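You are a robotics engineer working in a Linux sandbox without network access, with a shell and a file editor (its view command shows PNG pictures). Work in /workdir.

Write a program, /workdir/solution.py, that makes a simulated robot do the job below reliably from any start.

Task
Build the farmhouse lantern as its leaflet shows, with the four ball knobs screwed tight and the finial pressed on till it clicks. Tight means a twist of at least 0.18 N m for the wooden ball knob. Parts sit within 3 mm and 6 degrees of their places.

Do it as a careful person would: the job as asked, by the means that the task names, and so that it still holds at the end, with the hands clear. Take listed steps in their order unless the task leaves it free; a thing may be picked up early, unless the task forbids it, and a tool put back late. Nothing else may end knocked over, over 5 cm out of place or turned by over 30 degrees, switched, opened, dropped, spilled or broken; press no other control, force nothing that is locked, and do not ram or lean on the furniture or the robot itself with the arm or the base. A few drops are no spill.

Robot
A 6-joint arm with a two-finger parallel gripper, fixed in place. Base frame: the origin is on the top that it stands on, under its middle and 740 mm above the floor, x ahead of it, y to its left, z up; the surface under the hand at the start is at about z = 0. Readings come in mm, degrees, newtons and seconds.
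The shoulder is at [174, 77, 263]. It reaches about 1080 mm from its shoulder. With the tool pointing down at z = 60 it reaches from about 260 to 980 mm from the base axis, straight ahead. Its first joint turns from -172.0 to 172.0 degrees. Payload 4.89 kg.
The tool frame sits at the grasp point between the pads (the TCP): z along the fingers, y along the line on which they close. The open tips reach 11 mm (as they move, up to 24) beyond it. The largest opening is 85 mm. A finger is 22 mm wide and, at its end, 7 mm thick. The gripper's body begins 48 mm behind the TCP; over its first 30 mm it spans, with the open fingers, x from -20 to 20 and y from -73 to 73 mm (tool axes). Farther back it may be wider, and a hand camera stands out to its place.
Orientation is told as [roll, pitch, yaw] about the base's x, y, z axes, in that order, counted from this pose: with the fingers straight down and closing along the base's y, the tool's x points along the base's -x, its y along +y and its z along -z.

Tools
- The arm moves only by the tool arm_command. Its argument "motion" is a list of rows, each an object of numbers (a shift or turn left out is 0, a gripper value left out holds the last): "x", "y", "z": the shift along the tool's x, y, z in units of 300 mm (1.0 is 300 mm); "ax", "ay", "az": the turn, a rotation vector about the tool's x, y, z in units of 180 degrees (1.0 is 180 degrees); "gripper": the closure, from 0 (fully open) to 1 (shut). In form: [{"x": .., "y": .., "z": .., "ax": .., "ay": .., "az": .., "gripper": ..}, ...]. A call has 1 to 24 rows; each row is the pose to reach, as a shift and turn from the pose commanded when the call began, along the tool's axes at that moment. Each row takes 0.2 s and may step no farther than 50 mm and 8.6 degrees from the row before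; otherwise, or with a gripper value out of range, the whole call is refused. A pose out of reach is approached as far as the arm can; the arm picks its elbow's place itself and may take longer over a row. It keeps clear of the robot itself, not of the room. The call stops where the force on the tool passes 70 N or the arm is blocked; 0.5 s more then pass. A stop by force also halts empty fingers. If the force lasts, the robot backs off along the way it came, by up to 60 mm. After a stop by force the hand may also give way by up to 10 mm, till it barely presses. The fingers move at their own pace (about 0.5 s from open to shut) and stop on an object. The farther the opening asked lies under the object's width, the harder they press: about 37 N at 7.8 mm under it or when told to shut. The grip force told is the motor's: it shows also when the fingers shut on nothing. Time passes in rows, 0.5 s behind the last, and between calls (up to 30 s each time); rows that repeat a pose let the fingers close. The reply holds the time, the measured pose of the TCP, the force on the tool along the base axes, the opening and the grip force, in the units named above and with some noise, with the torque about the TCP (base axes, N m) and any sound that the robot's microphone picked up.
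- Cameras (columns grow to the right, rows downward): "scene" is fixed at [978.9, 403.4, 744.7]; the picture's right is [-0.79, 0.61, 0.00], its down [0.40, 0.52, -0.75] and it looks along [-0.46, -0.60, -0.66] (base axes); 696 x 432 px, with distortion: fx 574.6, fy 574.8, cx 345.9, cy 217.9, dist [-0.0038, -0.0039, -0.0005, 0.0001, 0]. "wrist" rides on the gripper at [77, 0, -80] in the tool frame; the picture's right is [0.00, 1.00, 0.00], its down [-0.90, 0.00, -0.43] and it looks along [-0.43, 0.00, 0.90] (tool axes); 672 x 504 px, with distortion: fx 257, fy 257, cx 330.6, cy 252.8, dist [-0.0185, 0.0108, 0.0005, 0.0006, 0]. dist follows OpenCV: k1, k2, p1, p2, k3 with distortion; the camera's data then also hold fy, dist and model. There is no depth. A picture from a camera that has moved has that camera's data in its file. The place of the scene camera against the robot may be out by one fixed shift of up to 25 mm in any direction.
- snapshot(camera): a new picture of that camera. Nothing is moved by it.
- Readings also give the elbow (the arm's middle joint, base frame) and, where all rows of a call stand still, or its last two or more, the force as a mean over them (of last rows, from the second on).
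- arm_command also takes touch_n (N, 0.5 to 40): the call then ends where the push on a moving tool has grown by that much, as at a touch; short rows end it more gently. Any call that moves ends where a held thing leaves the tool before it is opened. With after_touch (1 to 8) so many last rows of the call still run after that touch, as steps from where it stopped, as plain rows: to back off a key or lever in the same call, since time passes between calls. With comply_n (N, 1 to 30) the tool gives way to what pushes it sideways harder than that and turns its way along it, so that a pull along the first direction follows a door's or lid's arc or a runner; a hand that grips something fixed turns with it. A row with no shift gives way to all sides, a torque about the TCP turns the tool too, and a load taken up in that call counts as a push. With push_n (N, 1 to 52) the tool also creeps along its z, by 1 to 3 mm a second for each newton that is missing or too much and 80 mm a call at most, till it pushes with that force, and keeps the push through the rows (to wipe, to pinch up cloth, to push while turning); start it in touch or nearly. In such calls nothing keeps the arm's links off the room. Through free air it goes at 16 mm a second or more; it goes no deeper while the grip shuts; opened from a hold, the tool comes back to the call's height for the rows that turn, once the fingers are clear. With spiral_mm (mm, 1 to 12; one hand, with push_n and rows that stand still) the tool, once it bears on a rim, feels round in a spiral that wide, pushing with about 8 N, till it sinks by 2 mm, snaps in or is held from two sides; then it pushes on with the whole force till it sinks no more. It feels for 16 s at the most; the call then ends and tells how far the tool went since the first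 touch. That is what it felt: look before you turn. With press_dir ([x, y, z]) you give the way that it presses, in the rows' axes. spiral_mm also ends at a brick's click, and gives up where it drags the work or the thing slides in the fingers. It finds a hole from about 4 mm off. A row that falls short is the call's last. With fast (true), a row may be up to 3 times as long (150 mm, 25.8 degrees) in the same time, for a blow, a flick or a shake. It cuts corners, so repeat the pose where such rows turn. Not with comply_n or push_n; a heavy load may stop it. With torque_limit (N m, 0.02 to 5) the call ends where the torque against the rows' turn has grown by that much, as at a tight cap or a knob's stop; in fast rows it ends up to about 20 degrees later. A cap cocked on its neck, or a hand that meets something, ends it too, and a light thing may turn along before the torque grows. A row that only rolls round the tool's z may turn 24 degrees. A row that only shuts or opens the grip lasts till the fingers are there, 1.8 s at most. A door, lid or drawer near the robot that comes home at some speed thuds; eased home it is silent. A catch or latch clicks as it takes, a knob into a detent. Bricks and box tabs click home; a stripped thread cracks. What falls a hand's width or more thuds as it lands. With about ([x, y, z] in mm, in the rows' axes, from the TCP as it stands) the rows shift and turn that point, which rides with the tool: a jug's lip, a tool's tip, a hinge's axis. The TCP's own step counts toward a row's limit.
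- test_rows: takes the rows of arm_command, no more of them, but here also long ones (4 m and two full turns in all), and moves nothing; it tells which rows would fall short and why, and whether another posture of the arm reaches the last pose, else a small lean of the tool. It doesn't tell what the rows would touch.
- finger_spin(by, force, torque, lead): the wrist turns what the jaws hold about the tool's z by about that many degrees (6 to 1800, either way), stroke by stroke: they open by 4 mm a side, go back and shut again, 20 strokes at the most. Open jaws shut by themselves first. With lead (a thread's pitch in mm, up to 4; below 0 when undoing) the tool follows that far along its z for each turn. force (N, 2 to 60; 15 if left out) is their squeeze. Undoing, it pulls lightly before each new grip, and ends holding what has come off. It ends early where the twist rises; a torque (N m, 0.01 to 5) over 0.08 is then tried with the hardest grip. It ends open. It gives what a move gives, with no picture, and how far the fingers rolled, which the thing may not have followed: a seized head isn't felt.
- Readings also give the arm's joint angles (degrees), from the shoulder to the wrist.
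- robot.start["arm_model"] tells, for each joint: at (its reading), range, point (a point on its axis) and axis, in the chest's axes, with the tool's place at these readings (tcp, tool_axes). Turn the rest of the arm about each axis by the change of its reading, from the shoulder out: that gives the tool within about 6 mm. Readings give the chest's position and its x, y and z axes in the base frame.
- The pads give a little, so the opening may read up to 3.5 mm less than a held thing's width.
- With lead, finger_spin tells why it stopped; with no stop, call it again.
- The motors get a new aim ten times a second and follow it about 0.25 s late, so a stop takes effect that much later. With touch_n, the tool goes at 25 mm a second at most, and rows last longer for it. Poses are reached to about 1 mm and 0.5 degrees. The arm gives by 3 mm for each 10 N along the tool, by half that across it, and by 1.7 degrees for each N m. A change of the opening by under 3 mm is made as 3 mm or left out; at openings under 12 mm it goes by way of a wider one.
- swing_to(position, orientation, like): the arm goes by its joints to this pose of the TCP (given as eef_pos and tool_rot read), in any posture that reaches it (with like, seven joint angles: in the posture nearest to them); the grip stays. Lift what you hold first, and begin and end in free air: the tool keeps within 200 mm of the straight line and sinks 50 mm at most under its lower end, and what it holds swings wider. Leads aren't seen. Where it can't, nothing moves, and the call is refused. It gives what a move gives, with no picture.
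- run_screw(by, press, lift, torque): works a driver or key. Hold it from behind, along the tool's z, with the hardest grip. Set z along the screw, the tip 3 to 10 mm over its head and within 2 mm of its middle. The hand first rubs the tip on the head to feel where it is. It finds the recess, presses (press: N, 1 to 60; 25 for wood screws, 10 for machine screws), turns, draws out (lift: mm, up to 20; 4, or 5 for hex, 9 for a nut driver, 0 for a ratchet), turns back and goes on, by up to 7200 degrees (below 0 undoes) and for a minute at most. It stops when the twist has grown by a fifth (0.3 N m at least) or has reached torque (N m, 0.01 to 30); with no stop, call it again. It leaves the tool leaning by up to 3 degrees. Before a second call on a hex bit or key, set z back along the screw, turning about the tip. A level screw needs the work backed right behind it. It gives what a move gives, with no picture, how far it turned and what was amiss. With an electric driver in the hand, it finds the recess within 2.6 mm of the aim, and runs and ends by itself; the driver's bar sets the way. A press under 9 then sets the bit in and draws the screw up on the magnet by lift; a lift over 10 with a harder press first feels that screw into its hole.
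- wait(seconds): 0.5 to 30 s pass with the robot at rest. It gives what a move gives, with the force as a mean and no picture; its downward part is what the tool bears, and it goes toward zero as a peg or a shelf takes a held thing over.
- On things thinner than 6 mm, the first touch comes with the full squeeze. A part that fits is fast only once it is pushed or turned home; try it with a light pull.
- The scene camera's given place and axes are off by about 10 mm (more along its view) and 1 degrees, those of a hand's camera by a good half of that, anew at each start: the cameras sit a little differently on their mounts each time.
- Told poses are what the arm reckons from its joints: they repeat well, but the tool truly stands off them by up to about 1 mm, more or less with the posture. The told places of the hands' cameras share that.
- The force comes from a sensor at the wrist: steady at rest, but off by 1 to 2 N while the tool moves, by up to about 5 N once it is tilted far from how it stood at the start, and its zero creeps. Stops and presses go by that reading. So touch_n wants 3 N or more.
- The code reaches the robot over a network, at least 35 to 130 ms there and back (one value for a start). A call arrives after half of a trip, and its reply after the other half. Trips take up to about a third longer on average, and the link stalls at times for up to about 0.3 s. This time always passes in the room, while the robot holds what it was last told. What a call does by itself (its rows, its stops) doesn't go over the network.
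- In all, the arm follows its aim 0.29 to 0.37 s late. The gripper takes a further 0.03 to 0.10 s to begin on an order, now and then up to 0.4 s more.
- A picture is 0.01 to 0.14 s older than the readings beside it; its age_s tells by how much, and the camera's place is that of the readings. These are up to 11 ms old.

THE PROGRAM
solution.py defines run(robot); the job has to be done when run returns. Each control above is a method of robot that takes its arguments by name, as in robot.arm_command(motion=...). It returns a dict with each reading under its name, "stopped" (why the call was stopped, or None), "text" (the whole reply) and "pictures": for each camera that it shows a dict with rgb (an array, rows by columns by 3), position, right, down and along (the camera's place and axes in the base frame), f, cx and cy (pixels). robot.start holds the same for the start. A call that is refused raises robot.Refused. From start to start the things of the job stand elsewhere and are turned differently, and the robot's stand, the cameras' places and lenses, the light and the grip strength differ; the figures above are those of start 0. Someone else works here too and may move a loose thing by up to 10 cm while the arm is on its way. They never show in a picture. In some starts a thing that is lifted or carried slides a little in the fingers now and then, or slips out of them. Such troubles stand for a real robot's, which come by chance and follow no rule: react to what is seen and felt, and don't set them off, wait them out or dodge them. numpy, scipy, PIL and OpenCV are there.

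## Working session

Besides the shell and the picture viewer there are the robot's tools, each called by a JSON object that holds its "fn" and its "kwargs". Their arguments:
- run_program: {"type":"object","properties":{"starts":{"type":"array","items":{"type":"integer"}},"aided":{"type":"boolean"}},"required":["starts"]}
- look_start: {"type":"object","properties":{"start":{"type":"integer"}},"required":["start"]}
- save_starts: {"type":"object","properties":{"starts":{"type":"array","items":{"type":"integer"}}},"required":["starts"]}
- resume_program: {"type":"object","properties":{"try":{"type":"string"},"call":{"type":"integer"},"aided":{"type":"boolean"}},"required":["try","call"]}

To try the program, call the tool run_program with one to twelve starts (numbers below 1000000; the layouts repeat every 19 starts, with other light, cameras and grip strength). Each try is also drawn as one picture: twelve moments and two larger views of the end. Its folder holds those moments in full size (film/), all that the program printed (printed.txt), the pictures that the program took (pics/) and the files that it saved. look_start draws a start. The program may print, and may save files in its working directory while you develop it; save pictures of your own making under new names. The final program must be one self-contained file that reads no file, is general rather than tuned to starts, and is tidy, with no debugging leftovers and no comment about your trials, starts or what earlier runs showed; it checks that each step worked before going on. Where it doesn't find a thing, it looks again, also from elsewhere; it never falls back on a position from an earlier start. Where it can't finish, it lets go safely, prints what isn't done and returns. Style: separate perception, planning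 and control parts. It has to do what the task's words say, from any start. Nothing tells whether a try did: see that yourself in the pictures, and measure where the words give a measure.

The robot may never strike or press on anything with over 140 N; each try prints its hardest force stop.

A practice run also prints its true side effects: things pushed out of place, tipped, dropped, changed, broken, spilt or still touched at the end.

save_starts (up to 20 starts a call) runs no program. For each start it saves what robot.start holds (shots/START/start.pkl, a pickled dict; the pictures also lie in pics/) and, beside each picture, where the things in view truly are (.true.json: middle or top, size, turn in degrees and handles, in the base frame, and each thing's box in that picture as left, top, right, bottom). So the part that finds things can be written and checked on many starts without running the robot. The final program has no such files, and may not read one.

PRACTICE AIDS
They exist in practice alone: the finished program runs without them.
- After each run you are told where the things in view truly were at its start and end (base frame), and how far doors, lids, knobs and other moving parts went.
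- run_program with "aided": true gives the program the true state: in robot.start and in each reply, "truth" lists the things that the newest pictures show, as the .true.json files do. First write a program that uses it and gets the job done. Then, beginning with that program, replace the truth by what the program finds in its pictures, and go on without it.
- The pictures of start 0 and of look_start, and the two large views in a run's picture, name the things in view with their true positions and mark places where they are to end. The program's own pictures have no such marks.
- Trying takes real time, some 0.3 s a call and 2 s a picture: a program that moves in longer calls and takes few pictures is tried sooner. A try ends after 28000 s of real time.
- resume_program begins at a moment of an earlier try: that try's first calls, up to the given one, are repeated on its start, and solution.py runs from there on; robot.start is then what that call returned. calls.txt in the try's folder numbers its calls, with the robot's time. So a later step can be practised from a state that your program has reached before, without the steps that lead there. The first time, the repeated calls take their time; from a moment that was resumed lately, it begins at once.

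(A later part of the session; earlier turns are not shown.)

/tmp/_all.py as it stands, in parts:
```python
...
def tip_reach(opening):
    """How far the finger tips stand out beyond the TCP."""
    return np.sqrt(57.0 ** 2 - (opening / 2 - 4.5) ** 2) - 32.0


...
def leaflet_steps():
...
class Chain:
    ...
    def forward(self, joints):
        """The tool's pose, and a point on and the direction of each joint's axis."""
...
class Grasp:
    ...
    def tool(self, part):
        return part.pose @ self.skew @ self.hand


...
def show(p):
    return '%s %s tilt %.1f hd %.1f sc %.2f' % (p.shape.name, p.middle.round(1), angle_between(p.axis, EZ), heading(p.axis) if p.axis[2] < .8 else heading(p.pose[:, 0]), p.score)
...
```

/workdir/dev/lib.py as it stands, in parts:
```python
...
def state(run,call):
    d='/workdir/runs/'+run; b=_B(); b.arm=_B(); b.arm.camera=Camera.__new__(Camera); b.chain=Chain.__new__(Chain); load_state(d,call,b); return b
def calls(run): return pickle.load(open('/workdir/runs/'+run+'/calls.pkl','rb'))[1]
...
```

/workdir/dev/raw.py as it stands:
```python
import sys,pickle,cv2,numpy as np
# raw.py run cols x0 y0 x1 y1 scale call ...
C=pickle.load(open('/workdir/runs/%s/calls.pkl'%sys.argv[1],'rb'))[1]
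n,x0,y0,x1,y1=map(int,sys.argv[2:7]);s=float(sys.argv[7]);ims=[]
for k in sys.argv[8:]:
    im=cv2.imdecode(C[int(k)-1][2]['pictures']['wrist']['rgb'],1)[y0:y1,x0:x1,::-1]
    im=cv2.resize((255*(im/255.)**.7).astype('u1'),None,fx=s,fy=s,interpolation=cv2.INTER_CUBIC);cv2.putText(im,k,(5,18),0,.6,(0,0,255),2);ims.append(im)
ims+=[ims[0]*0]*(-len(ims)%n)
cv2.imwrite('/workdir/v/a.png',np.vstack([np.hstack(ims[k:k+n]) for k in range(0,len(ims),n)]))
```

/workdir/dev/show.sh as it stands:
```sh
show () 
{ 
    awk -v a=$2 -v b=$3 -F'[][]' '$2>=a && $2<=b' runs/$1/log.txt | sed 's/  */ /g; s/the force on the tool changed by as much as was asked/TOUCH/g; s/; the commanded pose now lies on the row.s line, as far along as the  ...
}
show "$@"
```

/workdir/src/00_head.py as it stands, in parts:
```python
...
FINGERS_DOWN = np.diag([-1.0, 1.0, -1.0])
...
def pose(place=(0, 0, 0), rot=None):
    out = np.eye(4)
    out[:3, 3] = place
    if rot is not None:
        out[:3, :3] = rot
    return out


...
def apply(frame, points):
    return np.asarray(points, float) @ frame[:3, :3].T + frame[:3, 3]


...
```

View /workdir/v/a.png

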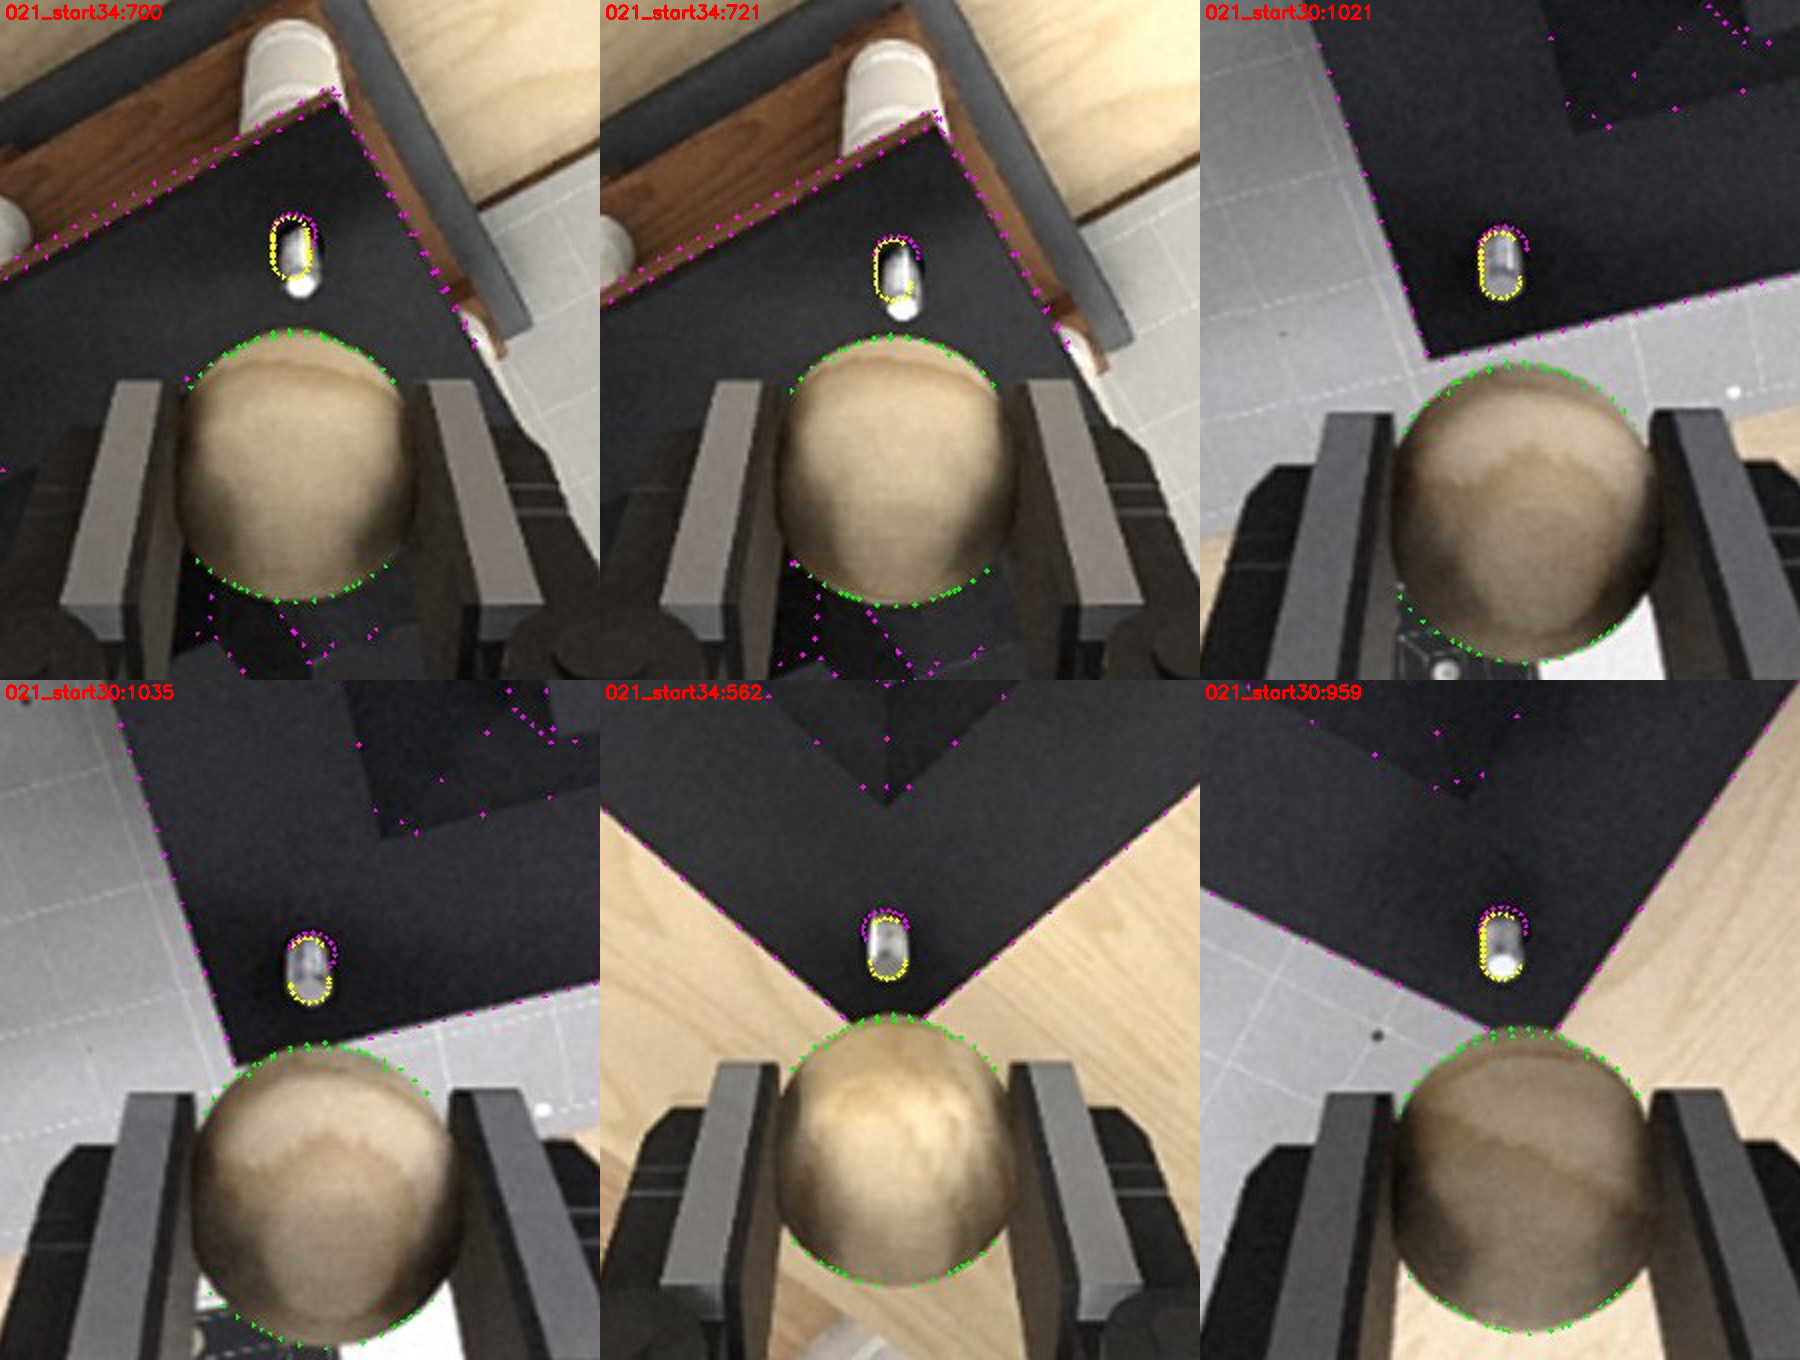

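```bash
cd /workdir && for r in 021_start34 021_start36 ; do n=$(grep "pressed" runs/$r/log.txt | head -1 | sed 's/\[\([0-9]*\)\].*/\1/'); bash dev/show.sh $r $((n-6)) $((n+3)) 230; done; r=018_start1; n=$(grep "pressed" runs/$r/log.txt | head -1 | sed 's/\[\([0-9]*\)\].*/\1/'); bash dev/show.sh $r $((n-3)) $((n+7)) 230
```

```text
[774] rows 22 None {} [432.6 -73. 243.3] err [-0. -0.29 0.59 -0. -0. 0. ] F [-0.4, -2.0, 0.0] op 21.6 None 
[775] rows 3 None {'touch_n': 5} [432.6 -73. 240.2] err [ 0.32 0.21 2.65 -0.05 0. -0.02] F [-0.1, -2.1, 0.7] op 21.6 stopped in row 3: TOUCH 
[775] left 0.66 rise 8.0 short 0 [-0.02 -0.31 0.66]
[776] rows 2 31.9 {} [432.6 -73. 240.2] err [ 0. 0. 0. 0. -0. 0.] F [-0.3, -1.7, 0.5] op 32.5 None 
[777] rows 5 None {} [432.5 -66.7 309.8] err [ 0.07 0.48 -0.16 0. -0. 0. ] F [0.1, -2.1, -0.4] op 32.5 None 
[778] rows 3 12.0 {} [431.9 -68.8 292.1] err [-0.25 -0.1 -0.12 -0.05 0. -0.02] F [-0.3, -1.7, 0.4] op 12.4 None 
[779] rows 3 None {} [432.3 -70. 274. ] err [ 0.1 0.18 -0.28 0. 0.09 -0.03] F [0.1, -1.8, 0.2] op 12.4 None 
[780] rows 9 None {'touch_n': 15} [432.7 -71.7 263.6] err [ 0.46 -0.2 5.27 -0.26 -0.34 -0.09] F [-0.4, -0.3, 12.8] op 14.5 None 
[780] pressed 15 [-0.29 0.74 3.77]
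[781] rows 3 None {} [431.8 -69.8 274. ] err [-0.4 0.38 -0.28 -0.19 -0.03 -0.01] F [-0.3, -2.1, -0.3] op 12.1 stopped in row 3: the held thing left the tool; the commanded pose is now the measured one 
[781] TROUBLE the arm was stopped: stopped in row 3: the held thing left the tool; the commanded pose is now the measured one
[783] rows 5 85.3 {} [432.4 -85.2 363.3] err [ 0.22 0.38 -0.35 0.05 0.09 -0.09] F [0.3, -2.2, -0.1] op 85.2 None 
[911] rows 4 None {} [ 487.2 -127.4 253.4] err [ 0.11 0.31 0.07 -0.26 -0.11 -0.19] F [-0.2, 0.0, 0.6] op 21.6 None 
[912] rows 5 None {'touch_n': 5} [ 487.8 -127.8 242.5] err [ 0.7 0.76 4.14 -0.26 -0.11 -0.19] F [0.0, 1.2, 1.4] op 21.6 stopped in row 5: TOUCH 
[912] left 2.18 rise 8.0 short 0 [0.84 0.11 2.18]
[913] rows 2 31.6 {} [ 487.8 -127.8 242.5] err [ 0. 0. 0. -0. -0. -0.] F [0.0, 0.5, 0.3] op 31.5 None 
[914] rows 5 None {} [ 489.1 -123.6 312.1] err [ 0.07 -0.84 -0.21 -0. -0. -0. ] F [0.1, 0.3, 0.1] op 31.5 None 
[915] rows 3 12.0 {} [ 487.9 -125.2 294.1] err [-0.23 -0.38 0.03 -0.26 -0.11 -0.19] F [0.1, 0.6, 0.2] op 12.4 None 
[916] rows 3 None {} [ 487.4 -126.7 276. ] err [-0.39 -0.67 -0.12 0.2 0.1 0.29] F [0.1, 0.4, 0.4] op 12.4 None 
[917] rows 9 None {'touch_n': 15} [ 488.6 -127.3 266.3] err [ 1.12 -0.19 6.14 0.1 -0.1 -0.2 ] F [0.1, 1.2, 13.3] op 14.7 None 
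[917] pressed 15 [0.47 1.07 2.86]
[918] rows 3 None {} [ 487.8 -125.8 276. ] err [ 0.01 0.23 -0.12 0.26 0.01 -0.21] F [0.0, 0.1, 0.0] op 12.4 stopped in row 3: the held thing left the tool; the commanded pose is now the measured one 
[918] TROUBLE the arm was stopped: stopped in row 3: the held thing left the tool; the commanded pose is now the measured one
[920] rows 5 85.3 {} [ 486.4 -137. 365.4] err [-0.6 0.07 0.22 -0.14 0.02 -0.02] F [0.2, 0.5, -0.2] op 85.1 None 
[634] rows 5 None {'touch_n': 5} [ 428.5 -254.1 249.5] err [-0.08 0.29 8.94 -0.02 0.19 -0.17] F [0.2, -0.1, -0.7] op 21.6 stopped in row 4: TOUCH 
[634] left 6.94 rise 8.0 short 0 [-0.16 0.27 6.94]
[635] rows 22 None {} [ 428.7 -254.3 247.4] err [ 0.21 -0.16 0.4 0.1 0.1 -0. ] F [-0.9, 0.7, -0.4] op 21.6 None 
[636] rows 3 None {'touch_n': 5} [ 428.7 -254.2 244.4] err [ 0.12 0.19 3.84 -0.02 -0.21 0.24] F [0.5, -0.1, 0.7] op 21.6 stopped in row 3: TOUCH 
[636] left 1.84 rise 8.0 short 0 [0.23 0.17 1.84]
[637] rows 5 None {'touch_n': 12} [ 428.7 -254.2 244.2] err [ 0.11 0.19 7.24 -0.02 -0.21 0.24] F [0.6, -0.6, 0.5] op 21.6 stopped in row 4: TOUCH 
[637] pressed 12 1.64
[638] rows 3 None {} [ 428.8 -254.3 244.3] err [ 0.22 0.08 0.1 -0.02 0.29 -0.27] F [0.4, -0.7, -0.1] op 21.6 None 
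[639] rows 6 None {'touch_n': 18} [ 428.7 -254.8 241.3] err [ 0.11 -0.41 6.14 -0.12 0.19 -0.17] F [-2.1, 1.6, 15.7] op 21.6 None 
[639] pressed 18 -1.26
[640] rows 3 None {} [ 428.3 -254.3 241.7] err [-0.28 0.09 0.4 -0.12 0.19 -0.17] F [2.9, -2.5, -0.3] op 21.6 None 
[641] rows 6 None {'touch_n': 25} [ 428.6 -254.5 239.6] err [ 0.01 -0.1 6.54 -0.12 0.19 -0.17] F [-0.9, 2.2, 16.4] op 21.6 None ['heard: snap']
[641] pressed 25 -2.96
[642] rows 3 None {} [ 428.6 -254.5 239.6] err [ 0.02 -0.11 0. -0.12 0.19 -0.17] F [0.7, -1.2, 2.6] op 21.6 None 
[643] rows 2 31.6 {} [ 428.5 -254.3 239.3] err [-0.09 0.12 -0.3 -0.06 0.09 -0.08] F [0.9, -0.9, -0.2] op 31.7 None 
[644] rows 5 None {} [ 428.5 -252.8 309.3] err [-0.21 0.34 -0.29 -0.06 0.09 -0.08] F [0.7, -0.8, -1.1] op 31.7 None 
```

```bash
cd /workdir && for r in 021_start30 021_start21 021_start22; do grep -E "blocked|force on the tool passe|70 N" runs/$r/log.txt | sed 's/  */ /g' | cut -c1-260 | head -4; done; cat src/11_solids.py | sed -n 130,190p; cat src/10_shapes.py
```

```text
[1201] rows 8 85.3 {} [ 607.3 -282.8 172.5] err [13.54 -7.84 2.61 2.71 2.34 -0.17] F [1.8, 0.3, 1.0] op 85.1 stopped in row 8: the arm was blocked (forearm on something outside); the commanded pose is now the measured one ['the forearm leant on something, up t
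[1201] TROUBLE the arm was stopped: stopped in row 8: the arm was blocked (forearm on something outside); the commanded pose is now the measured one
[1220] rows 8 85.3 {} [ 606.4 -284. 176.6] err [12.64 -9.04 6.71 1.57 1.54 -0.08] F [2.2, 0.5, 1.2] op 85.1 stopped in row 8: the arm was blocked (forearm on something outside); the commanded pose is now the measured one ['the forearm leant on something, up to
[1220] TROUBLE the arm was stopped: stopped in row 8: the arm was blocked (forearm on something outside); the commanded pose is now the measured one
[355] rows 2 0 {} [ 245.2 -179.2 46.4] err [ 0.35 -2.56 6. -0.18 -0.05 0.03] F [-0.1, 0.3, 5.2] op 0.0 stopped in row 1: the force on the tool passed its limit at 70 N (the readings are from after the stop); the commanded pose is now the measured one 
    """Parts that are joined, taken as one shape."""

    def __init__(self, parts):
        self.surface = np.vstack([part.surface for part in parts])
        super().__init__("assembly", parts, [], self.surface[:, 2].max(), parts[0].shape.radius, parts[0].shape.tone)

    def resembles(self, tones):
        return 1.0

    def distance(self, points):
        return np.min([part.distance(points, 1.0) for part in self.solids], axis=0)

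    def edges(self, eye):
        return tuple(array[::1 + len(self.solids) // 5] for array in super().edges(eye))


@dataclass(eq=False)
class Part:
    """A shape at a pose; the shape's origin is the middle of its foot."""
    shape: Shape
    pose: np.ndarray
    score: float = 0.0

    @property
    def axis(self):
        return self.pose[:3, 2]

    @property
    def middle(self):
        return self.at(self.shape.height / 2)

    @property
    def tilt(self):
        return angle_between(self.axis, EZ)

    @property
    def surface(self):
        return apply(self.pose, self.shape.surface)

    def at(self, height, x=0.0, y=0.0):
        return apply(self.pose, (x, y, height))

    def edges(self, eye):
        points, tangents = self.shape.edges(apply(inv(self.pose), eye))
        return apply(self.pose, points), tangents @ self.pose[:3, :3].T

    def moved(self, frame):
        return Part(self.shape, frame @ self.pose, self.score)

    def turned(self, rot, pivot):
        return self.moved(about(pivot, rot))

    def distance(self, points, exact=40.0):
        """Distance from the part's surface; beyond the exact range it may be told too small."""
        local = apply(inv(self.pose), points)
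        out = np.maximum(np.hypot(local[..., 0], local[..., 1]) - self.shape.radius,
                         np.maximum(-local[..., 2], local[..., 2] - self.shape.height))
        near = out < exact
        if near.any():
            out[near] = self.shape.distance(local[near])
        return out


# ======================================================================================================================
# Shapes of the hand and of the kit
# ======================================================================================================================

CAMERA_PLACE = (77.0, 0.0, -80.0)
FULL_OPENING = 85.3


def tip_reach(opening):
    """How far the finger tips stand out beyond the TCP."""
    return np.sqrt(57.0 ** 2 - (opening / 2 - 4.5) ** 2) - 32.0


def finger_blocks(opening):
    """Corner points of convex blocks that hold the fingers and the palm, in the tool's frame."""
    inner, tip = opening / 2, tip_reach(opening)
    knuckle = np.interp(opening, [0, 25, 85], [-68, -72, -95])
    outlines = [(11.5, [(inner, tip), (inner + 8, tip), (inner + 12, tip - 8), (inner + 13, tip - 39), (inner, tip - 39)]),
                (15.0, [(inner, tip - 38), (inner + 14, tip - 37), (inner + 33, tip - 47), (inner + 30, tip - 58),
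                        (inner, tip - 58)]),
                (20.0, [(inner, tip - 55), (inner + 14, tip - 50), (20, -90), (5, -85)]),
                (15.0, [(inner + 16, tip - 50), (inner + 33, tip - 47), (71, knuckle), (50, knuckle)])]
    blocks = [np.array([(x, side * y, z) for y, z in outline for x in (-half, half)])
              for half, outline in outlines for side in (-1, 1)]
    blocks.append(np.vstack([box_corners((-16, -20, -48), (16, 20, -56)), box_corners((-21, -42, -75), (21, 42, -95))]))
    return blocks


@functools.lru_cache(maxsize=None)
def hand_hulls(opening):
    """The whole hand as convex hulls: their corners, and the planes of each."""
    body = [(39 * np.cos(angle), 39 * np.sin(angle), z) for angle in np.radians(range(0, 360, 30)) for z in (-95, -170)]
    blocks = finger_blocks(opening) + [np.array(body), box_corners((-57, -19, -131), (-30, 19, -82)),
                                       np.vstack([box_corners((63, -23, -121), (100, 23, -82)),
                                                  box_corners((30, -23, -135), (38, 23, -120))])]
    return np.vstack(blocks), [np.unique(ConvexHull(block).equations.round(4), axis=0) for block in blocks]
```

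```bash
cd /workdir && python - <<'E'
import pickle,glob,re
for r in sorted(glob.glob('runs/021_*')+glob.glob('runs/018_*')):
    C=pickle.load(open(r+'/calls.pkl','rb'))[1]
    ff=[c[2].get('finger_force',0) for c in C if c[0]=='arm_command']
    pr=[int(re.match(r'\[(\d+)',l)[1]) for l in open(r+'/log.txt') if '] pressed' in l]
    print(r,max(ff),[(C[k-1][2]['finger_force'],C[k-1][2]['opening'],C[k-1][2]['force'][2]) for k in pr])
E
grep -l "70 N" runs/021_*/log.txt; for r in runs/021_*; do grep -B8 "was missed" $r/log.txt | grep -E "pregrasp|gripped|rows 2 0|touch_n" | sed 's/  */ /g' | cut -c1-170 | head -8 | sed "s/^/${r:14} /"; done
```

```text
runs/018_start1 25.8 [(24.6, 21.6, 0.5), (25.0, 21.6, 15.7), (24.9, 21.6, 16.4)]
runs/018_start12 25.4 [(24.9, 22.0, -1.7)]
runs/018_start5 26.5 [(25.6, 22.0, 1.4), (26.1, 22.0, -0.2)]
runs/018_start6 28.7 []
runs/021_start19 31.7 []
runs/021_start21 35.6 [(6.2, 15.2, 14.3)]
runs/021_start22 21.8 [(4.6, 14.8, 11.3), (4.4, 14.8, 11.6)]
runs/021_start30 39.9 [(8.5, 14.3, 4.1)]
runs/021_start34 40.7 [(7.1, 14.5, 12.8)]
runs/021_start35 42.5 []
runs/021_start36 36.6 [(5.2, 14.7, 13.3)]
runs/021_start37 32.4 []
runs/021_start21/log.txt
runs/021_start30/log.txt
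19 [359] pregrasp rail [ 78.3 -277.6 16.6] tilt 0.4 hd 27.1 sc 0.67 -> rail [ 78.2 -277.4 16.6] tilt 0.6 hd 27.0 sc 0.79
19 [361] rows 5 None {'touch_n': 5} [ 81.2 -283.1 41.3] err [-0.04 0.07 0.54 0.11 0.07 -0.34] F [-0.4, -0.2, 0.2] op 42.0 None 
19 [362] rows 2 0 {} [ 81.4 -284.6 46.9] err [ 0.17 -1.45 6.01 -0.03 -0.01 -0.07] F [1.0, 0.1, 18.8] op 0.0 None 
19 [363] gripped 0.25 0.0 [-1.66 0.18 0.61]
19 [398] pregrasp rail [ 75. -271.8 15.8] tilt 1.1 hd 26.5 sc 0.74 -> rail [ 75.1 -271.6 16. ] tilt 1.1 hd 26.4 sc 0.75
19 [400] rows 5 None {'touch_n': 5} [ 78.1 -278.1 40.1] err [-0.05 -0.42 0.04 -0.02 0.23 0.02] F [0.4, -0.4, 0.5] op 42.0 None 
19 [401] rows 2 0 {} [ 78.4 -279.6 45.4] err [ 0.26 -1.81 5.33 0.04 0.02 0.01] F [0.9, -1.2, 18.4] op 0.0 None 
19 [402] gripped 0.28 0.0 [-3.18 3.29 -0.43]
21 [352] pregrasp rail [ 244.6 -170.4 16.1] tilt 0.7 hd 2.0 sc 0.84 -> rail [ 244.8 -170.5 16.1] tilt 0.5 hd 2.0 sc 0.84
21 [354] rows 5 None {'touch_n': 5} [ 244.4 -176.7 40.6] err [-0.6 -0.08 0.27 0.04 0.11 -0.14] F [0.4, -0.3, 0.4] op 42.9 None 
21 [355] rows 2 0 {} [ 245.2 -179.2 46.4] err [ 0.35 -2.56 6. -0.18 -0.05 0.03] F [-0.1, 0.3, 5.2] op 0.0 stopped in row 1: the force on the tool passed its limit at 70 N (t
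21 [356] gripped 0.24 0.0 [-0.45 1.41 0.53]
30 [821] pregrasp rail [236.4 -86.8 12.7] tilt 5.1 hd 45.1 sc 0.80 -> rail [236.3 -86.8 12.5] tilt 5.2 hd 45.1 sc 0.87
30 [823] rows 5 None {'touch_n': 5} [245.2 -83.3 39.6] err [-0.32 0.06 0.68 0.04 0.04 0.25] F [-0.8, 0.3, 1.1] op 42.5 None 
30 [824] rows 2 0 {} [245. -83.2 39.2] err [-0.44 0.15 0.11 0.08 0.09 -0.22] F [-1.2, -0.1, 1.2] op 0.0 stopped in row 2: the held thing left the tool; the commanded pose is
30 [825] gripped 0.18 0.0 [ 0.45 -0.75 -0.27]
36 [284] pregrasp rail [658.5 -1.3 6.3] tilt 1.9 hd 39.6 sc 0.75 -> rail [658.1 -1.4 6.5] tilt 1.9 hd 39.5 sc 0.76
36 [286] rows 5 None {'touch_n': 5} [658.7 -1.9 27.3] err [ 0.23 0.02 0.27 -0.05 -0.27 0. ] F [-0.5, 0.4, 0.0] op 42.1 None 
36 [287] rows 2 0 {} [658.3 -1.4 27.2] err [-0.23 0.52 0.1 -0.03 -0.13 0. ] F [0.0, -0.3, -0.2] op 0.0 None 
36 [288] gripped 0.04 0.0 [-0.53 0.34 -0.24]
```

```bash
cd /workdir && cat dev/lib.py | head -70; for r in 19:352:365 19:392:404 19:425:445 21:346:358 21:380:400; do IFS=: read s a b <<<"$r"; bash dev/show.sh 021_start$s $a $b 170 | grep -E "plan|gripped|rows 2 0"; done
```

```text
import glob,pickle,json,os,sys,time
src=''.join(open(f).read() for f in sorted(glob.glob('/workdir/src/*.py')))
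src+=open('/workdir/dev/debug.py').read()
open('/tmp/_all.py','w').write(src)
exec(compile(src,'/tmp/_all.py','exec'))
_D['dir']='/tmp/replay';os.makedirs('/tmp/replay',exist_ok=True)
np.set_printoptions(precision=2,suppress=True,linewidth=170)
def survey_dir(i): return [d for d in glob.glob(f'/workdir/runs/00[567]_start{i}')][0]
def start_camera(i):
    s=pickle.load(open(f'/workdir/shots/{i%19}/start.pkl','rb'))
    return Camera(s['pictures']['wrist'],pose(s['eef_pos'],Rotation.from_euler('xyz',s['tool_rot'],degrees=True).as_matrix()@FINGERS_DOWN))
def load_old(d,cam):
    V=[]
    for p in pickle.load(open(d+'/log.pkl','rb')):
        if p['cam']!='wrist': continue
        p['rgb']=cv2.imdecode(p['png'],1); v=View(cam,p,p['eef'],p['opening']); v.tag=p['tag']; V.append(v)
    return V
def survey(i):
    cam=start_camera(i); V=load_old(survey_dir(i),cam); f=f'/workdir/dev/cal{i}.pkl'
    if os.path.exists(f): cam.mount,sp=pickle.load(open(f,'rb'))
    else:
        sp=calibrate(cam,V); pickle.dump((cam.mount,sp),open(f,'wb'))
    return cam,V,sp
def truth(i):
    return json.load(open(f'/workdir/shots/{i%19}/pics/000_scene.true.json'))['things']
def save(name,rgb): cv2.imwrite(f'/workdir/v/{name}.png',np.ascontiguousarray(np.clip(rgb,0,255).astype(np.uint8)[...,::-1]))
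def tile(ims,n):
    h=max(i.shape[0] for i in ims);w=max(i.shape[1] for i in ims)
    ims=[np.pad(i,((0,h-i.shape[0]),(0,w-i.shape[1]),(0,0))) for i in ims]
    ims+= [np.zeros_like(ims[0])]*(-len(ims)%n)
    return np.vstack([np.hstack(ims[k:k+n]) for k in range(0,len(ims),n)])
def crop(v,c,r,n=330,parts=(),others=(),gamma=1,col=(0,255,0)):
    c=np.array(c,float);d=unit(c-v.eye);a=np.cross(d,EZ) if abs(d[2])<.995 else EX;a=unit(a);b=np.cross(d,a)
    u,w=np.meshgrid(np.linspace(-r,r,n),np.linspace(-r,r,n))
    o=cv2.remap(v.rgb,v.project(c+u[...,None]*a+w[...,None]*b).astype('f4'),None,cv2.INTER_CUBIC)
    o=(255*(o/255.)**gamma).astype(np.uint8)
    for p in parts:
        P=visible_outline(p,v,others)[0]-v.eye;P=P*((c-v.eye)@d/(P@d))[:,None]+v.eye-c
        for x,y in zip(P@a,P@b): cv2.circle(o,(int(((x+r)/2/r*(n-1))*8),int(((y+r)/2/r*(n-1))*8)),7,col,-1,shift=3)
    return o
def lying(shape,c,h,mid=None):
    R=align(EZ,level(h));return Part(shape,pose(np.array(c)-R[:,2]*(mid or shape.height/2),R))

byname={s.name:s for s in KIT}
def found(i,V):
    f=f'/workdir/dev/found{i}.pkl'
    if os.path.exists(f): return [Part(byname[n],p,s) for n,p,s in pickle.load(open(f,'rb'))]
    F=find_parts(V,(-150,-600),(1050,110),KIT); pickle.dump([(p.shape.name,p.pose,p.score) for p in F],open(f,'wb')); return F
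class _B: pass
def state(run,call):
    d='/workdir/runs/'+run; b=_B(); b.arm=_B(); b.arm.camera=Camera.__new__(Camera); b.chain=Chain.__new__(Chain); load_state(d,call,b); return b
def calls(run): return pickle.load(open('/workdir/runs/'+run+'/calls.pkl','rb'))[1]
def view_at(b,C,k):
    """view of the snapshot that is call number k (1-based)"""
    p=dict(C[k-1][2]['pictures']['wrist']); p['rgb']=cv2.imdecode(p['rgb'],1)
    r=next(c[2] for c in C[k-1::-1] if c and 'eef_pos' in c[2]); return View(b.arm.camera,p,r['eef_pos'],r['opening'])
def make_room(i):
    f=f'/workdir/dev/room{i}.pkl'
    st=pickle.load(open(f'/workdir/shots/{i}/start.pkl','rb'))
    if not os.path.exists(f):
        lo,hi=TABLE_LOW,TABLE_HIGH
        cam,V,sp=survey(i); balance_colours(cam,V,lo,hi); F=found(i,V)
        room=Room(Chain(st),Fixtures(Chart(V,lo,hi),sp,[p for p in F if p.shape in (BASE,ROOF)]),F)
        room.base=examine(room.base,best_views(room.base,V),[])
        room.loose=[examine(p,best_views(p,V),[]) if abs(room.fixtures.inside_mat(p.middle))<p.shape.radius and p.shape is not KNOB else p for p in room.loose]
        pickle.dump(({**room.fixtures.__dict__,'chart':None},[_flat(p) for p in room.parts]),open(f,'wb'))
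    d,P=pickle.load(open(f,'rb')); fx=Fixtures.__new__(Fixtures); fx.__dict__.update(d)
    return Room(Chain(st),fx,[_part(*p) for p in P])
def topmap(room,s=1,x0=-200,y0=100,w=1300,h=800):
    fx=room.fixtures; im=np.zeros((int(h*s),int(w*s),3),np.uint8)
[356] plan rail [ 78.3 -277.6 16.6] tilt 0.4 hd 27.1 sc 0.67 merit 7 lean 0 rail [ 354.5 -308. 16. ] tilt 0.0 hd 30.0 sc 0.00
[362] rows 2 0 {} [ 81.4 -284.6 46.9] err [ 0.17 -1.45 6.01 -0.03 -0.01 -0.07] F [1.0, 0.1, 18.8] op 0.0 None 
[363] gripped 0.25 0.0 [-1.66 0.18 0.61]
[395] plan rail [ 75. -271.8 15.8] tilt 1.1 hd 26.5 sc 0.74 merit 7 lean 1 rail [ 354.5 -308. 16. ] tilt 0.0 hd 30.0 sc 0.00
[401] rows 2 0 {} [ 78.4 -279.6 45.4] err [ 0.26 -1.81 5.33 0.04 0.02 0.01] F [0.9, -1.2, 18.4] op 0.0 None 
[402] gripped 0.28 0.0 [-3.18 3.29 -0.43]
[434] plan rail [ 71.2 -264. 15.8] tilt 1.3 hd 26.3 sc 0.75 merit -2 lean 12 rail [ 354.5 -308. 16. ] tilt 0.0 hd 30.0 sc 0.00
[349] plan rail [ 244.6 -170.4 16.1] tilt 0.7 hd 2.0 sc 0.84 merit 7 lean 1 rail [ 251. -372. 16.] tilt 0.0 hd 0.0 sc 0.00
[355] rows 2 0 {} [ 245.2 -179.2 46.4] err [ 0.35 -2.56 6. -0.18 -0.05 0.03] F [-0.1, 0.3, 5.2] op 0.0 stopped in row 1: the force on the tool passed its limit at 70 N (t
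[356] gripped 0.24 0.0 [-0.45 1.41 0.53]
[388] plan rail [ 244.6 -162.9 16.1] tilt 0.2 hd 3.3 sc 0.85 merit 7 lean 0 rail [ 251. -372. 16.] tilt 0.0 hd 0.0 sc 0.00
[394] rows 2 0 {} [ 245.1 -169.1 40.7] err [-0.01 0.13 0.46 -0.08 0.32 -0.38] F [-0.2, -0.3, 1.2] op 24.8 None 
[395] gripped 0.67 24.8 [-0.62 0.7 1.17]
```

```bash
cd /workdir && cat > dev/t20.py <<'E'
exec(open('/workdir/dev/lib.py').read())
for run,ks in (('021_start19',(361,362,400,401)),('021_start21',(354,355,393,394))):
    C=calls(run)
    for k in ks:
        r=C[k-1][2]; T=pose(r["eef_pos"], Rotation.from_euler("xyz", r["tool_rot"], degrees=True).as_matrix() @ FINGERS_DOWN)
        o=r['opening']
        print(run,k,r['tool_rot'],o,[apply(T,(0,s*w/2,tip_reach(w))).round(1) for w in (o,24) for s in (-1,1)], r['moment'])
E
python dev/t20.py; python dev/raw.py 021_start19 3 186 150 486 450 2 359 363 398 402 437 441 2>&1 | tail -1
```

```text
021_start19 361 [15.6, 0.3, 26.7] 42.0 [array([  87.4, -295.8,   13.9]), array([  69.3, -259.6,   25.2]), array([  83.3, -287.6,   14.5]), array([  73. , -266.9,   20.9])] [-0.01, -0.06, 0.0]
021_start19 362 [15.5, 0.3, 26.8] 0.0 [array([  78.3, -278.7,   23. ]), array([  78.3, -278.7,   23. ]), array([  83.5, -289.1,   20.1]), array([  73.1, -268.5,   26.5])] [-0.03, -0.13, 0.01]
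021_start19 400 [16.2, 0.2, 26.4] 42.0 [array([  84.2, -290.6,   12.6]), array([  66.3, -254.4,   24.3]), array([  80.1, -282.3,   13.2]), array([  69.9, -261.7,   19.9])] [0.02, 0.04, 0.01]
021_start19 401 [16.2, 0.1, 26.4] 0.0 [array([  75.3, -273.4,   21.6]), array([  75.3, -273.4,   21.6]), array([  80.4, -283.8,   18.5]), array([  70.2, -263.2,   25.2])] [-0.03, -0.09, -0.02]
021_start21 354 [14.5, 0.1, 1.9] 42.9 [array([ 244.9, -191.8,   13.5]), array([ 243.5, -150.3,   24.3]), array([ 244.5, -182.2,   13.9]), array([ 243.8, -159. ,   19.9])] [0.03, 0.03, 0.03]
021_start21 355 [14.3, 0.0, 2.0] 0.0 [array([ 245. , -173.1,   22.3]), array([ 245. , -173.1,   22.3]), array([ 245.4, -184.8,   19.7]), array([ 244.6, -161.5,   25.6])] [-0.02, 0.14, 0.02]
021_start21 393 [15.0, 0.0, 3.5] 41.9 [array([ 245.7, -183.7,   12.8]), array([ 243.2, -143.3,   23.6]), array([ 245.1, -174.5,   13.2]), array([ 243.7, -151.4,   19.4])] [0.01, 0.01, 0.02]
021_start21 394 [14.9, 0.4, 3.0] 24.8 [array([ 245.2, -174.8,   13.9]), array([ 244. , -150.9,   20.3]), array([ 245.2, -174.4,   13.9]), array([ 244. , -151.2,   20.1])] [0.03, -0.07, 0.0]
KeyError: 'wrist'
```

View /workdir/v/a.png

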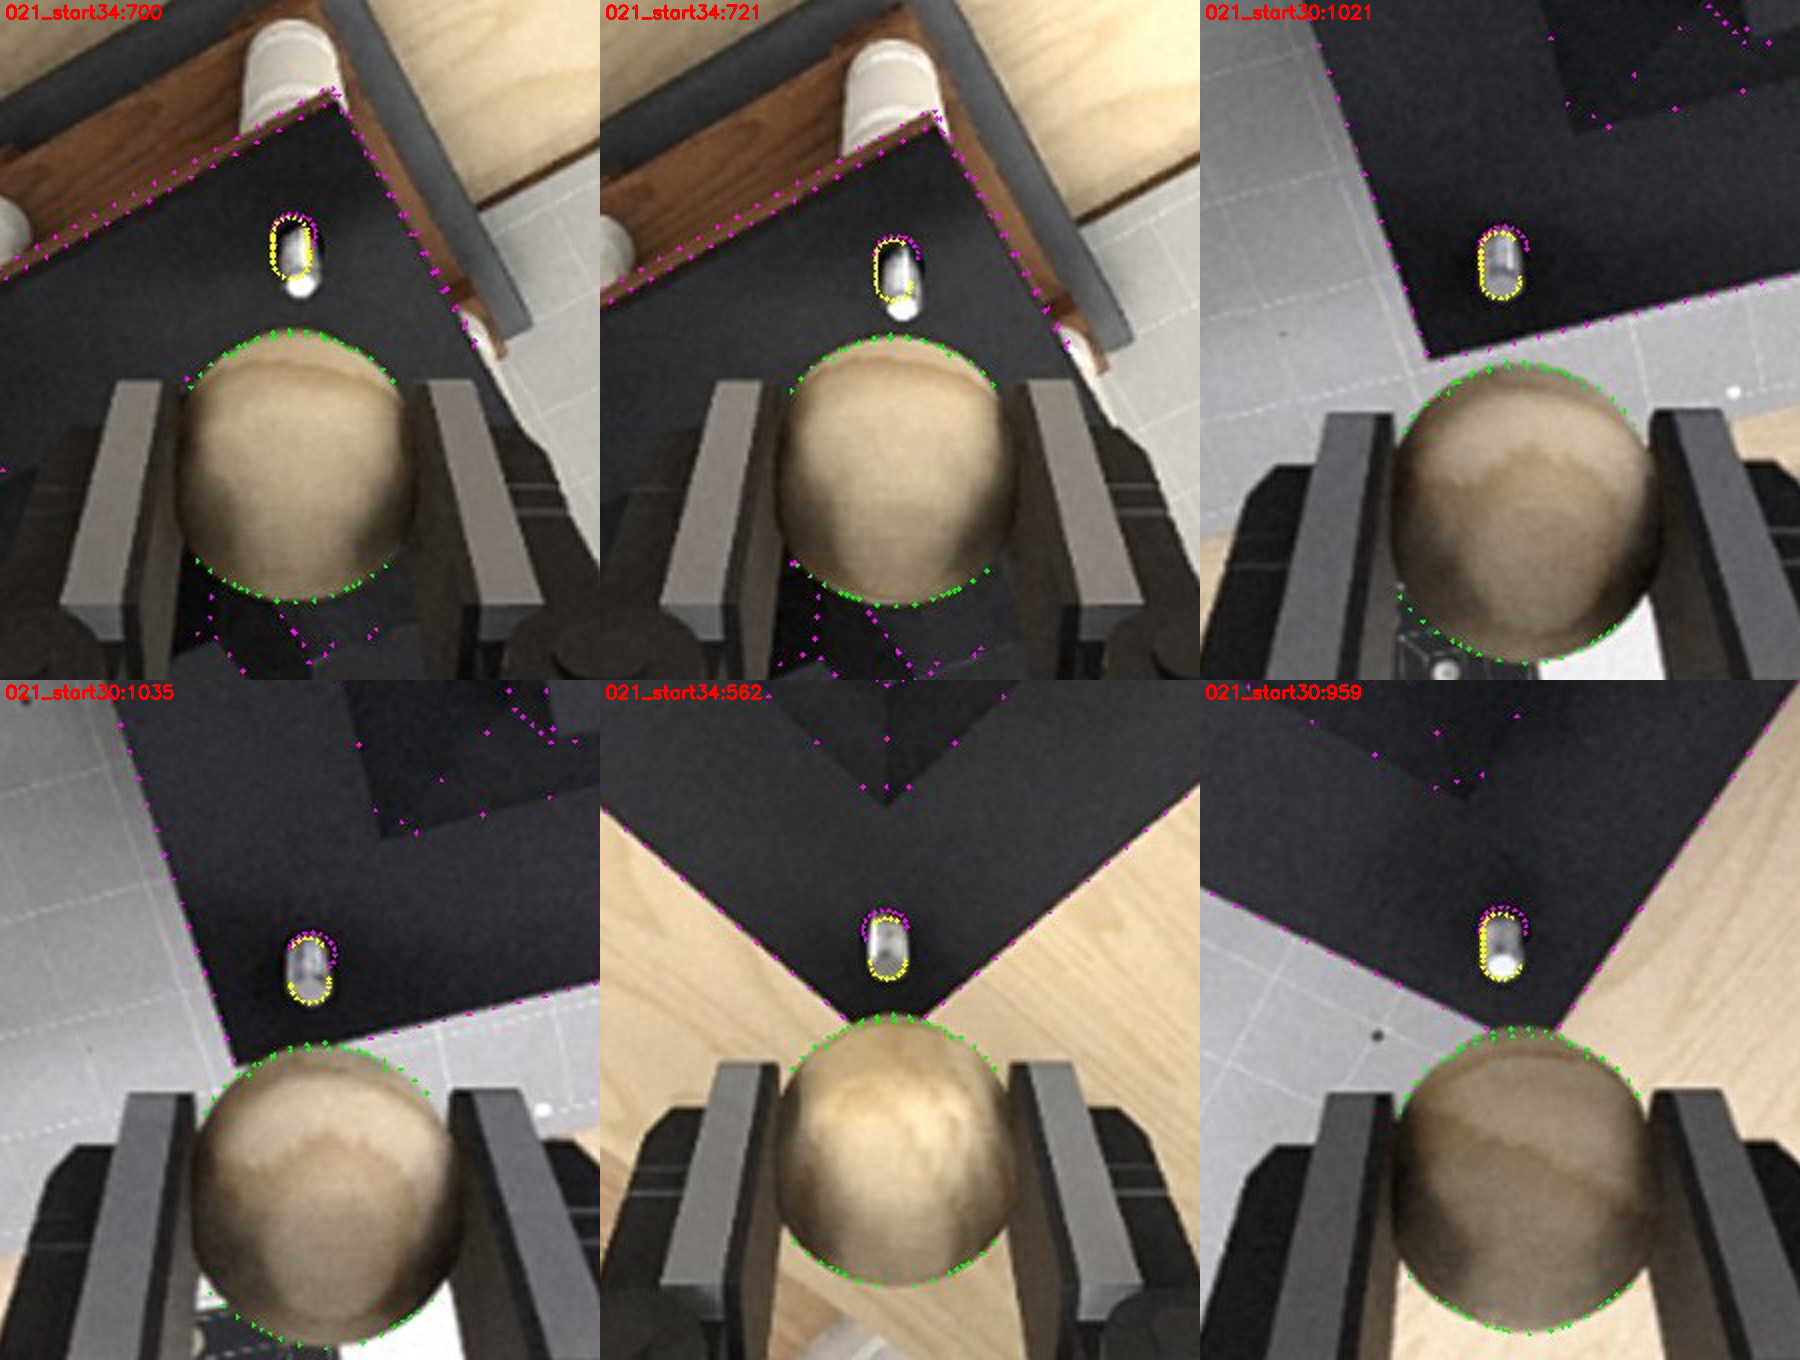

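```bash
cd /workdir && cat > dev/t21.py <<'E'
exec(open('/workdir/dev/lib.py').read())
for run in ('021_start30','021_start21','021_start22'):
    C=calls(run); ck=max(int(f[-7:-4] if f[-8]=='k' else f[-8:-4]) for f in glob.glob(f'runs/{run}/ck[0-9]*.pkl'))
    b=state(run,ck); b.room.built=leaflet_steps()
    P=np.vstack([p.surface for p in b.room.lantern])
    print(run,ck,show(b.room.base))
    if run.endswith('30'): print(b.chain.points,b.chain.axes,b.chain.rest,b.chain.tool[:3,3])
    n=0
    for k,c in enumerate(C[ck:],ck+1):
        r=c[2]
        if 'joint angles' not in r: continue
        J=np.delete(np.array(r['joint angles']),2); T,pts,ax=b.chain.forward(J)
        L=np.vstack([np.linspace(a,c_,30) for a,c_ in zip(pts[2:5],pts[3:6])]); d=np.linalg.norm(P[:,None]-L,axis=2); i,j=np.unravel_index(d.argmin(),d.shape)
        if (d.min()<85 or 'leant' in r['text'] or 'heard' in r['text']) and n<9:
            n+=1; print(k,'d %.0f'%d.min(),'link',j,L[j].round(),'pt',P[i].round(),'tool',r['eef_pos'],[x[:110] for x in r['text'].split('\n') if 'leant' in x or 'heard' in x])
E
python dev/t21.py
```

```text
021_start30 1120 base [ 380.6 -250.1   97.4] tilt 0.1 hd 1.1 sc 0.72
[[  60.1    0.   263. ]
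 [ 179.9   68.6  263. ]
 [  81.1  -22.5  687. ]
 [ 255.6 -327.4  513. ]
 [ 365.8 -264.3  513. ]
 [ 415.4 -351.1  413.1]] [[ 0.    0.    1.  ]
 [ 0.87  0.5   0.  ]
 [ 0.87  0.5   0.  ]
 [-0.87 -0.5   0.  ]
 [-0.5   0.87 -0.  ]
 [-0.   -0.   -1.  ]] [-60.21   4.04 112.3  116.36  90.03 -60.2 ] [ 415.4 -351.2  271. ]
1201 d 68 link 29 [ 370. -238.  323.] pt [ 381. -250.  257.] tool [607.3, -282.8, 172.5] ['the forearm leant on something, up to 33 N', 'heard: snap']
1202 d 68 link 29 [ 370. -238.  323.] pt [ 381. -250.  257.] tool [607.1, -282.6, 171.7] ['the forearm leant on something, up to 7 N']
1203 d 135 link 29 [ 355. -225.  387.] pt [ 381. -250.  257.] tool [591.8, -268.7, 235.3] ['the forearm leant on something, up to 6 N']
1220 d 68 link 29 [ 367. -236.  322.] pt [ 381. -250.  257.] tool [606.4, -284.0, 176.6] ['the forearm leant on something, up to 45 N']
1221 d 68 link 29 [ 367. -236.  322.] pt [ 381. -250.  257.] tool [606.3, -283.9, 176.7] ['the forearm leant on something, up to 10 N']
1222 d 135 link 29 [ 352. -221.  386.] pt [ 381. -250.  257.] tool [590.5, -268.0, 239.0] ['the forearm leant on something, up to 6 N']
1242 d 78 link 64 [ 383. -291.  324.] pt [ 381. -250.  257.] tool [557.1, -362.1, 169.3] []
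1254 d 77 link 37 [ 404. -269.  327.] pt [ 381. -250.  257.] tool [676.5, -259.3, 178.7] []
1287 d 78 link 29 [ 389. -256.  334.] pt [ 381. -250.  257.] tool [540.2, -356.2, 179.7] []
021_start21 592 base [ 417.  -204.1   97.6] tilt 0.2 hd 19.9 sc 0.73
678 d 81 link 29 [ 411. -144.  310.] pt [ 418. -204.  257.] tool [638.5, -160.9, 169.9] []
690 d 78 link 50 [ 442. -228.  327.] pt [ 418. -204.  257.] tool [676.8, -259.8, 178.6] []
900 d 77 link 43 [ 424. -211.  333.] pt [ 418. -204.  257.] tool [539.7, -356.3, 179.2] []
971 d 81 link 29 [ 410. -145.  311.] pt [ 418. -204.  257.] tool [637.7, -161.1, 170.2] ['the forearm leant on something, up to 6 N']
974 d 189 link 79 [ 544. -380.  317.] pt [ 488. -246.  195.] tool [638.9, -335.3, 169.9] ['the forearm leant on something, up to 4 N']
983 d 79 link 50 [ 442. -229.  328.] pt [ 418. -204.  257.] tool [676.9, -260.2, 178.5] []
1040 d 78 link 44 [ 428. -209.  335.] pt [ 418. -204.  257.] tool [540.2, -356.4, 179.2] []
1121 d 57 link 69 [ 437. -201.  311.] pt [ 418. -204.  257.] tool [603.0, -248.0, 169.9] []
1127 d 78 link 50 [ 442. -228.  328.] pt [ 418. -204.  257.] tool [676.3, -260.0, 178.7] []
021_start22 581 base [ 456.3 -186.7   98.6] tilt 0.4 hd 86.9 sc 0.75
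695 d 73 link 29 [ 488. -160.  319.] pt [ 457. -185.  258.] tool [712.5, -172.6, 178.6] []
698 d 73 link 59 [ 470. -200.  329.] pt [ 457. -185.  258.] tool [676.2, -260.1, 179.1] []
856 d 73 link 29 [ 489. -159.  319.] pt [ 457. -185.  258.] tool [712.5, -172.5, 178.5] []
859 d 71 link 59 [ 470. -199.  327.] pt [ 457. -185.  258.] tool [676.5, -259.1, 178.2] []
947 d 331 link 84 [ 274. -490.  383.] pt [ 399. -246.  196.] tool [235.1, -486.4, 227.3] ['heard: thud']
1043 d 69 link 79 [ 413. -294.  247.] pt [ 405. -242.  202.] tool [432.3, -323.2, 70.3] []
1044 d 47 link 74 [ 404. -280.  230.] pt [ 403. -244.  199.] tool [432.4, -323.4, 36.0] []
1045 d 47 link 74 [ 404. -280.  230.] pt [ 403. -244.  199.] tool [432.4, -323.4, 36.0] []
1047 d 63 link 77 [ 410. -289.  245.] pt [ 405. -242.  202.] tool [432.4, -323.6, 61.1] []
```

```bash
cd /workdir && grep -c "leant" runs/01[68]_*/log.txt runs/021_*/log.txt | tr '\n' ' '; cat > dev/t22.py <<'E'
exec(open('/workdir/dev/lib.py').read())
for d in sys.argv[1:]:
    run=d.split('/')[-1]
    C=calls(run); cks=sorted(int(re.search(r'ck(\d+)',f)[1]) for f in glob.glob(f'runs/{run}/ck[0-9]*.pkl'))
    best={}
    for a,z in zip(cks,cks[1:]+[min(len(C),cks[-1]+70)]):
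        b=state(run,a); P=np.vstack([p.surface for p in b.room.lantern]); P=P[P[:,2]>150]
        for k in range(a,z):
            r=C[k][2]
            if 'joint angles' not in r: continue
            J=np.delete(np.array(r['joint angles']),2); T,pts,ax=b.chain.forward(J)
            for n,(p,q) in enumerate(zip(pts[2:5],pts[3:6])):
                dd=np.linalg.norm(P[:,None]-np.linspace(p,q,12 if n else 30),axis=2).min()
                best[n]=min(best.get(n,(999,)),(int(dd),k+1,len(b.room.built),'L'*('leant' in r['text'])))
    print(run,list(best.values()))
E
python dev/t22.py runs/018_* runs/021_*
```

```text
runs/016_start1/log.txt:0 runs/016_start12/log.txt:0 runs/016_start5/log.txt:0 runs/016_start6/log.txt:0 runs/018_start1/log.txt:0 runs/018_start12/log.txt:0 runs/018_start5/log.txt:0 runs/018_start6/log.txt:0 runs/021_start19/log.txt:0 runs/021_start21/log.txt:2 runs/021_start22/log.txt:0 runs/021_start30/log.txt:6 runs/021_start34/log.txt:0 runs/021_start35/log.txt:0 runs/021_start36/log.txt:0 runs/021_start37/log.txt:0 018_start1 [(90, 599, 19, ''), (90, 599, 19, ''), (60, 52, 0, '')]
018_start12 [(124, 88, 2, ''), (85, 585, 18, ''), (58, 50, 0, '')]
018_start5 [(65, 472, 16, ''), (65, 472, 16, ''), (57, 53, 0, '')]
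018_start6 [(86, 164, 5, ''), (52, 430, 15, ''), (56, 430, 15, '')]
021_start19 [(88, 89, 2, ''), (88, 89, 2, ''), (61, 51, 0, '')]
021_start21 [(94, 282, 10, ''), (88, 504, 16, ''), (60, 50, 0, '')]
021_start22 [(88, 527, 17, ''), (88, 527, 17, ''), (57, 51, 0, '')]
021_start30 [(76, 1014, 17, ''), (58, 1075, 18, ''), (57, 52, 0, '')]
021_start34 [(62, 679, 18, ''), (49, 679, 18, ''), (58, 50, 0, '')]
021_start35 [(95, 88, 2, ''), (91, 88, 2, ''), (56, 50, 0, '')]
021_start36 [(98, 287, 10, ''), (59, 882, 19, ''), (59, 52, 0, '')]
021_start37 [(94, 112, 3, ''), (91, 112, 3, ''), (56, 51, 0, '')]
```

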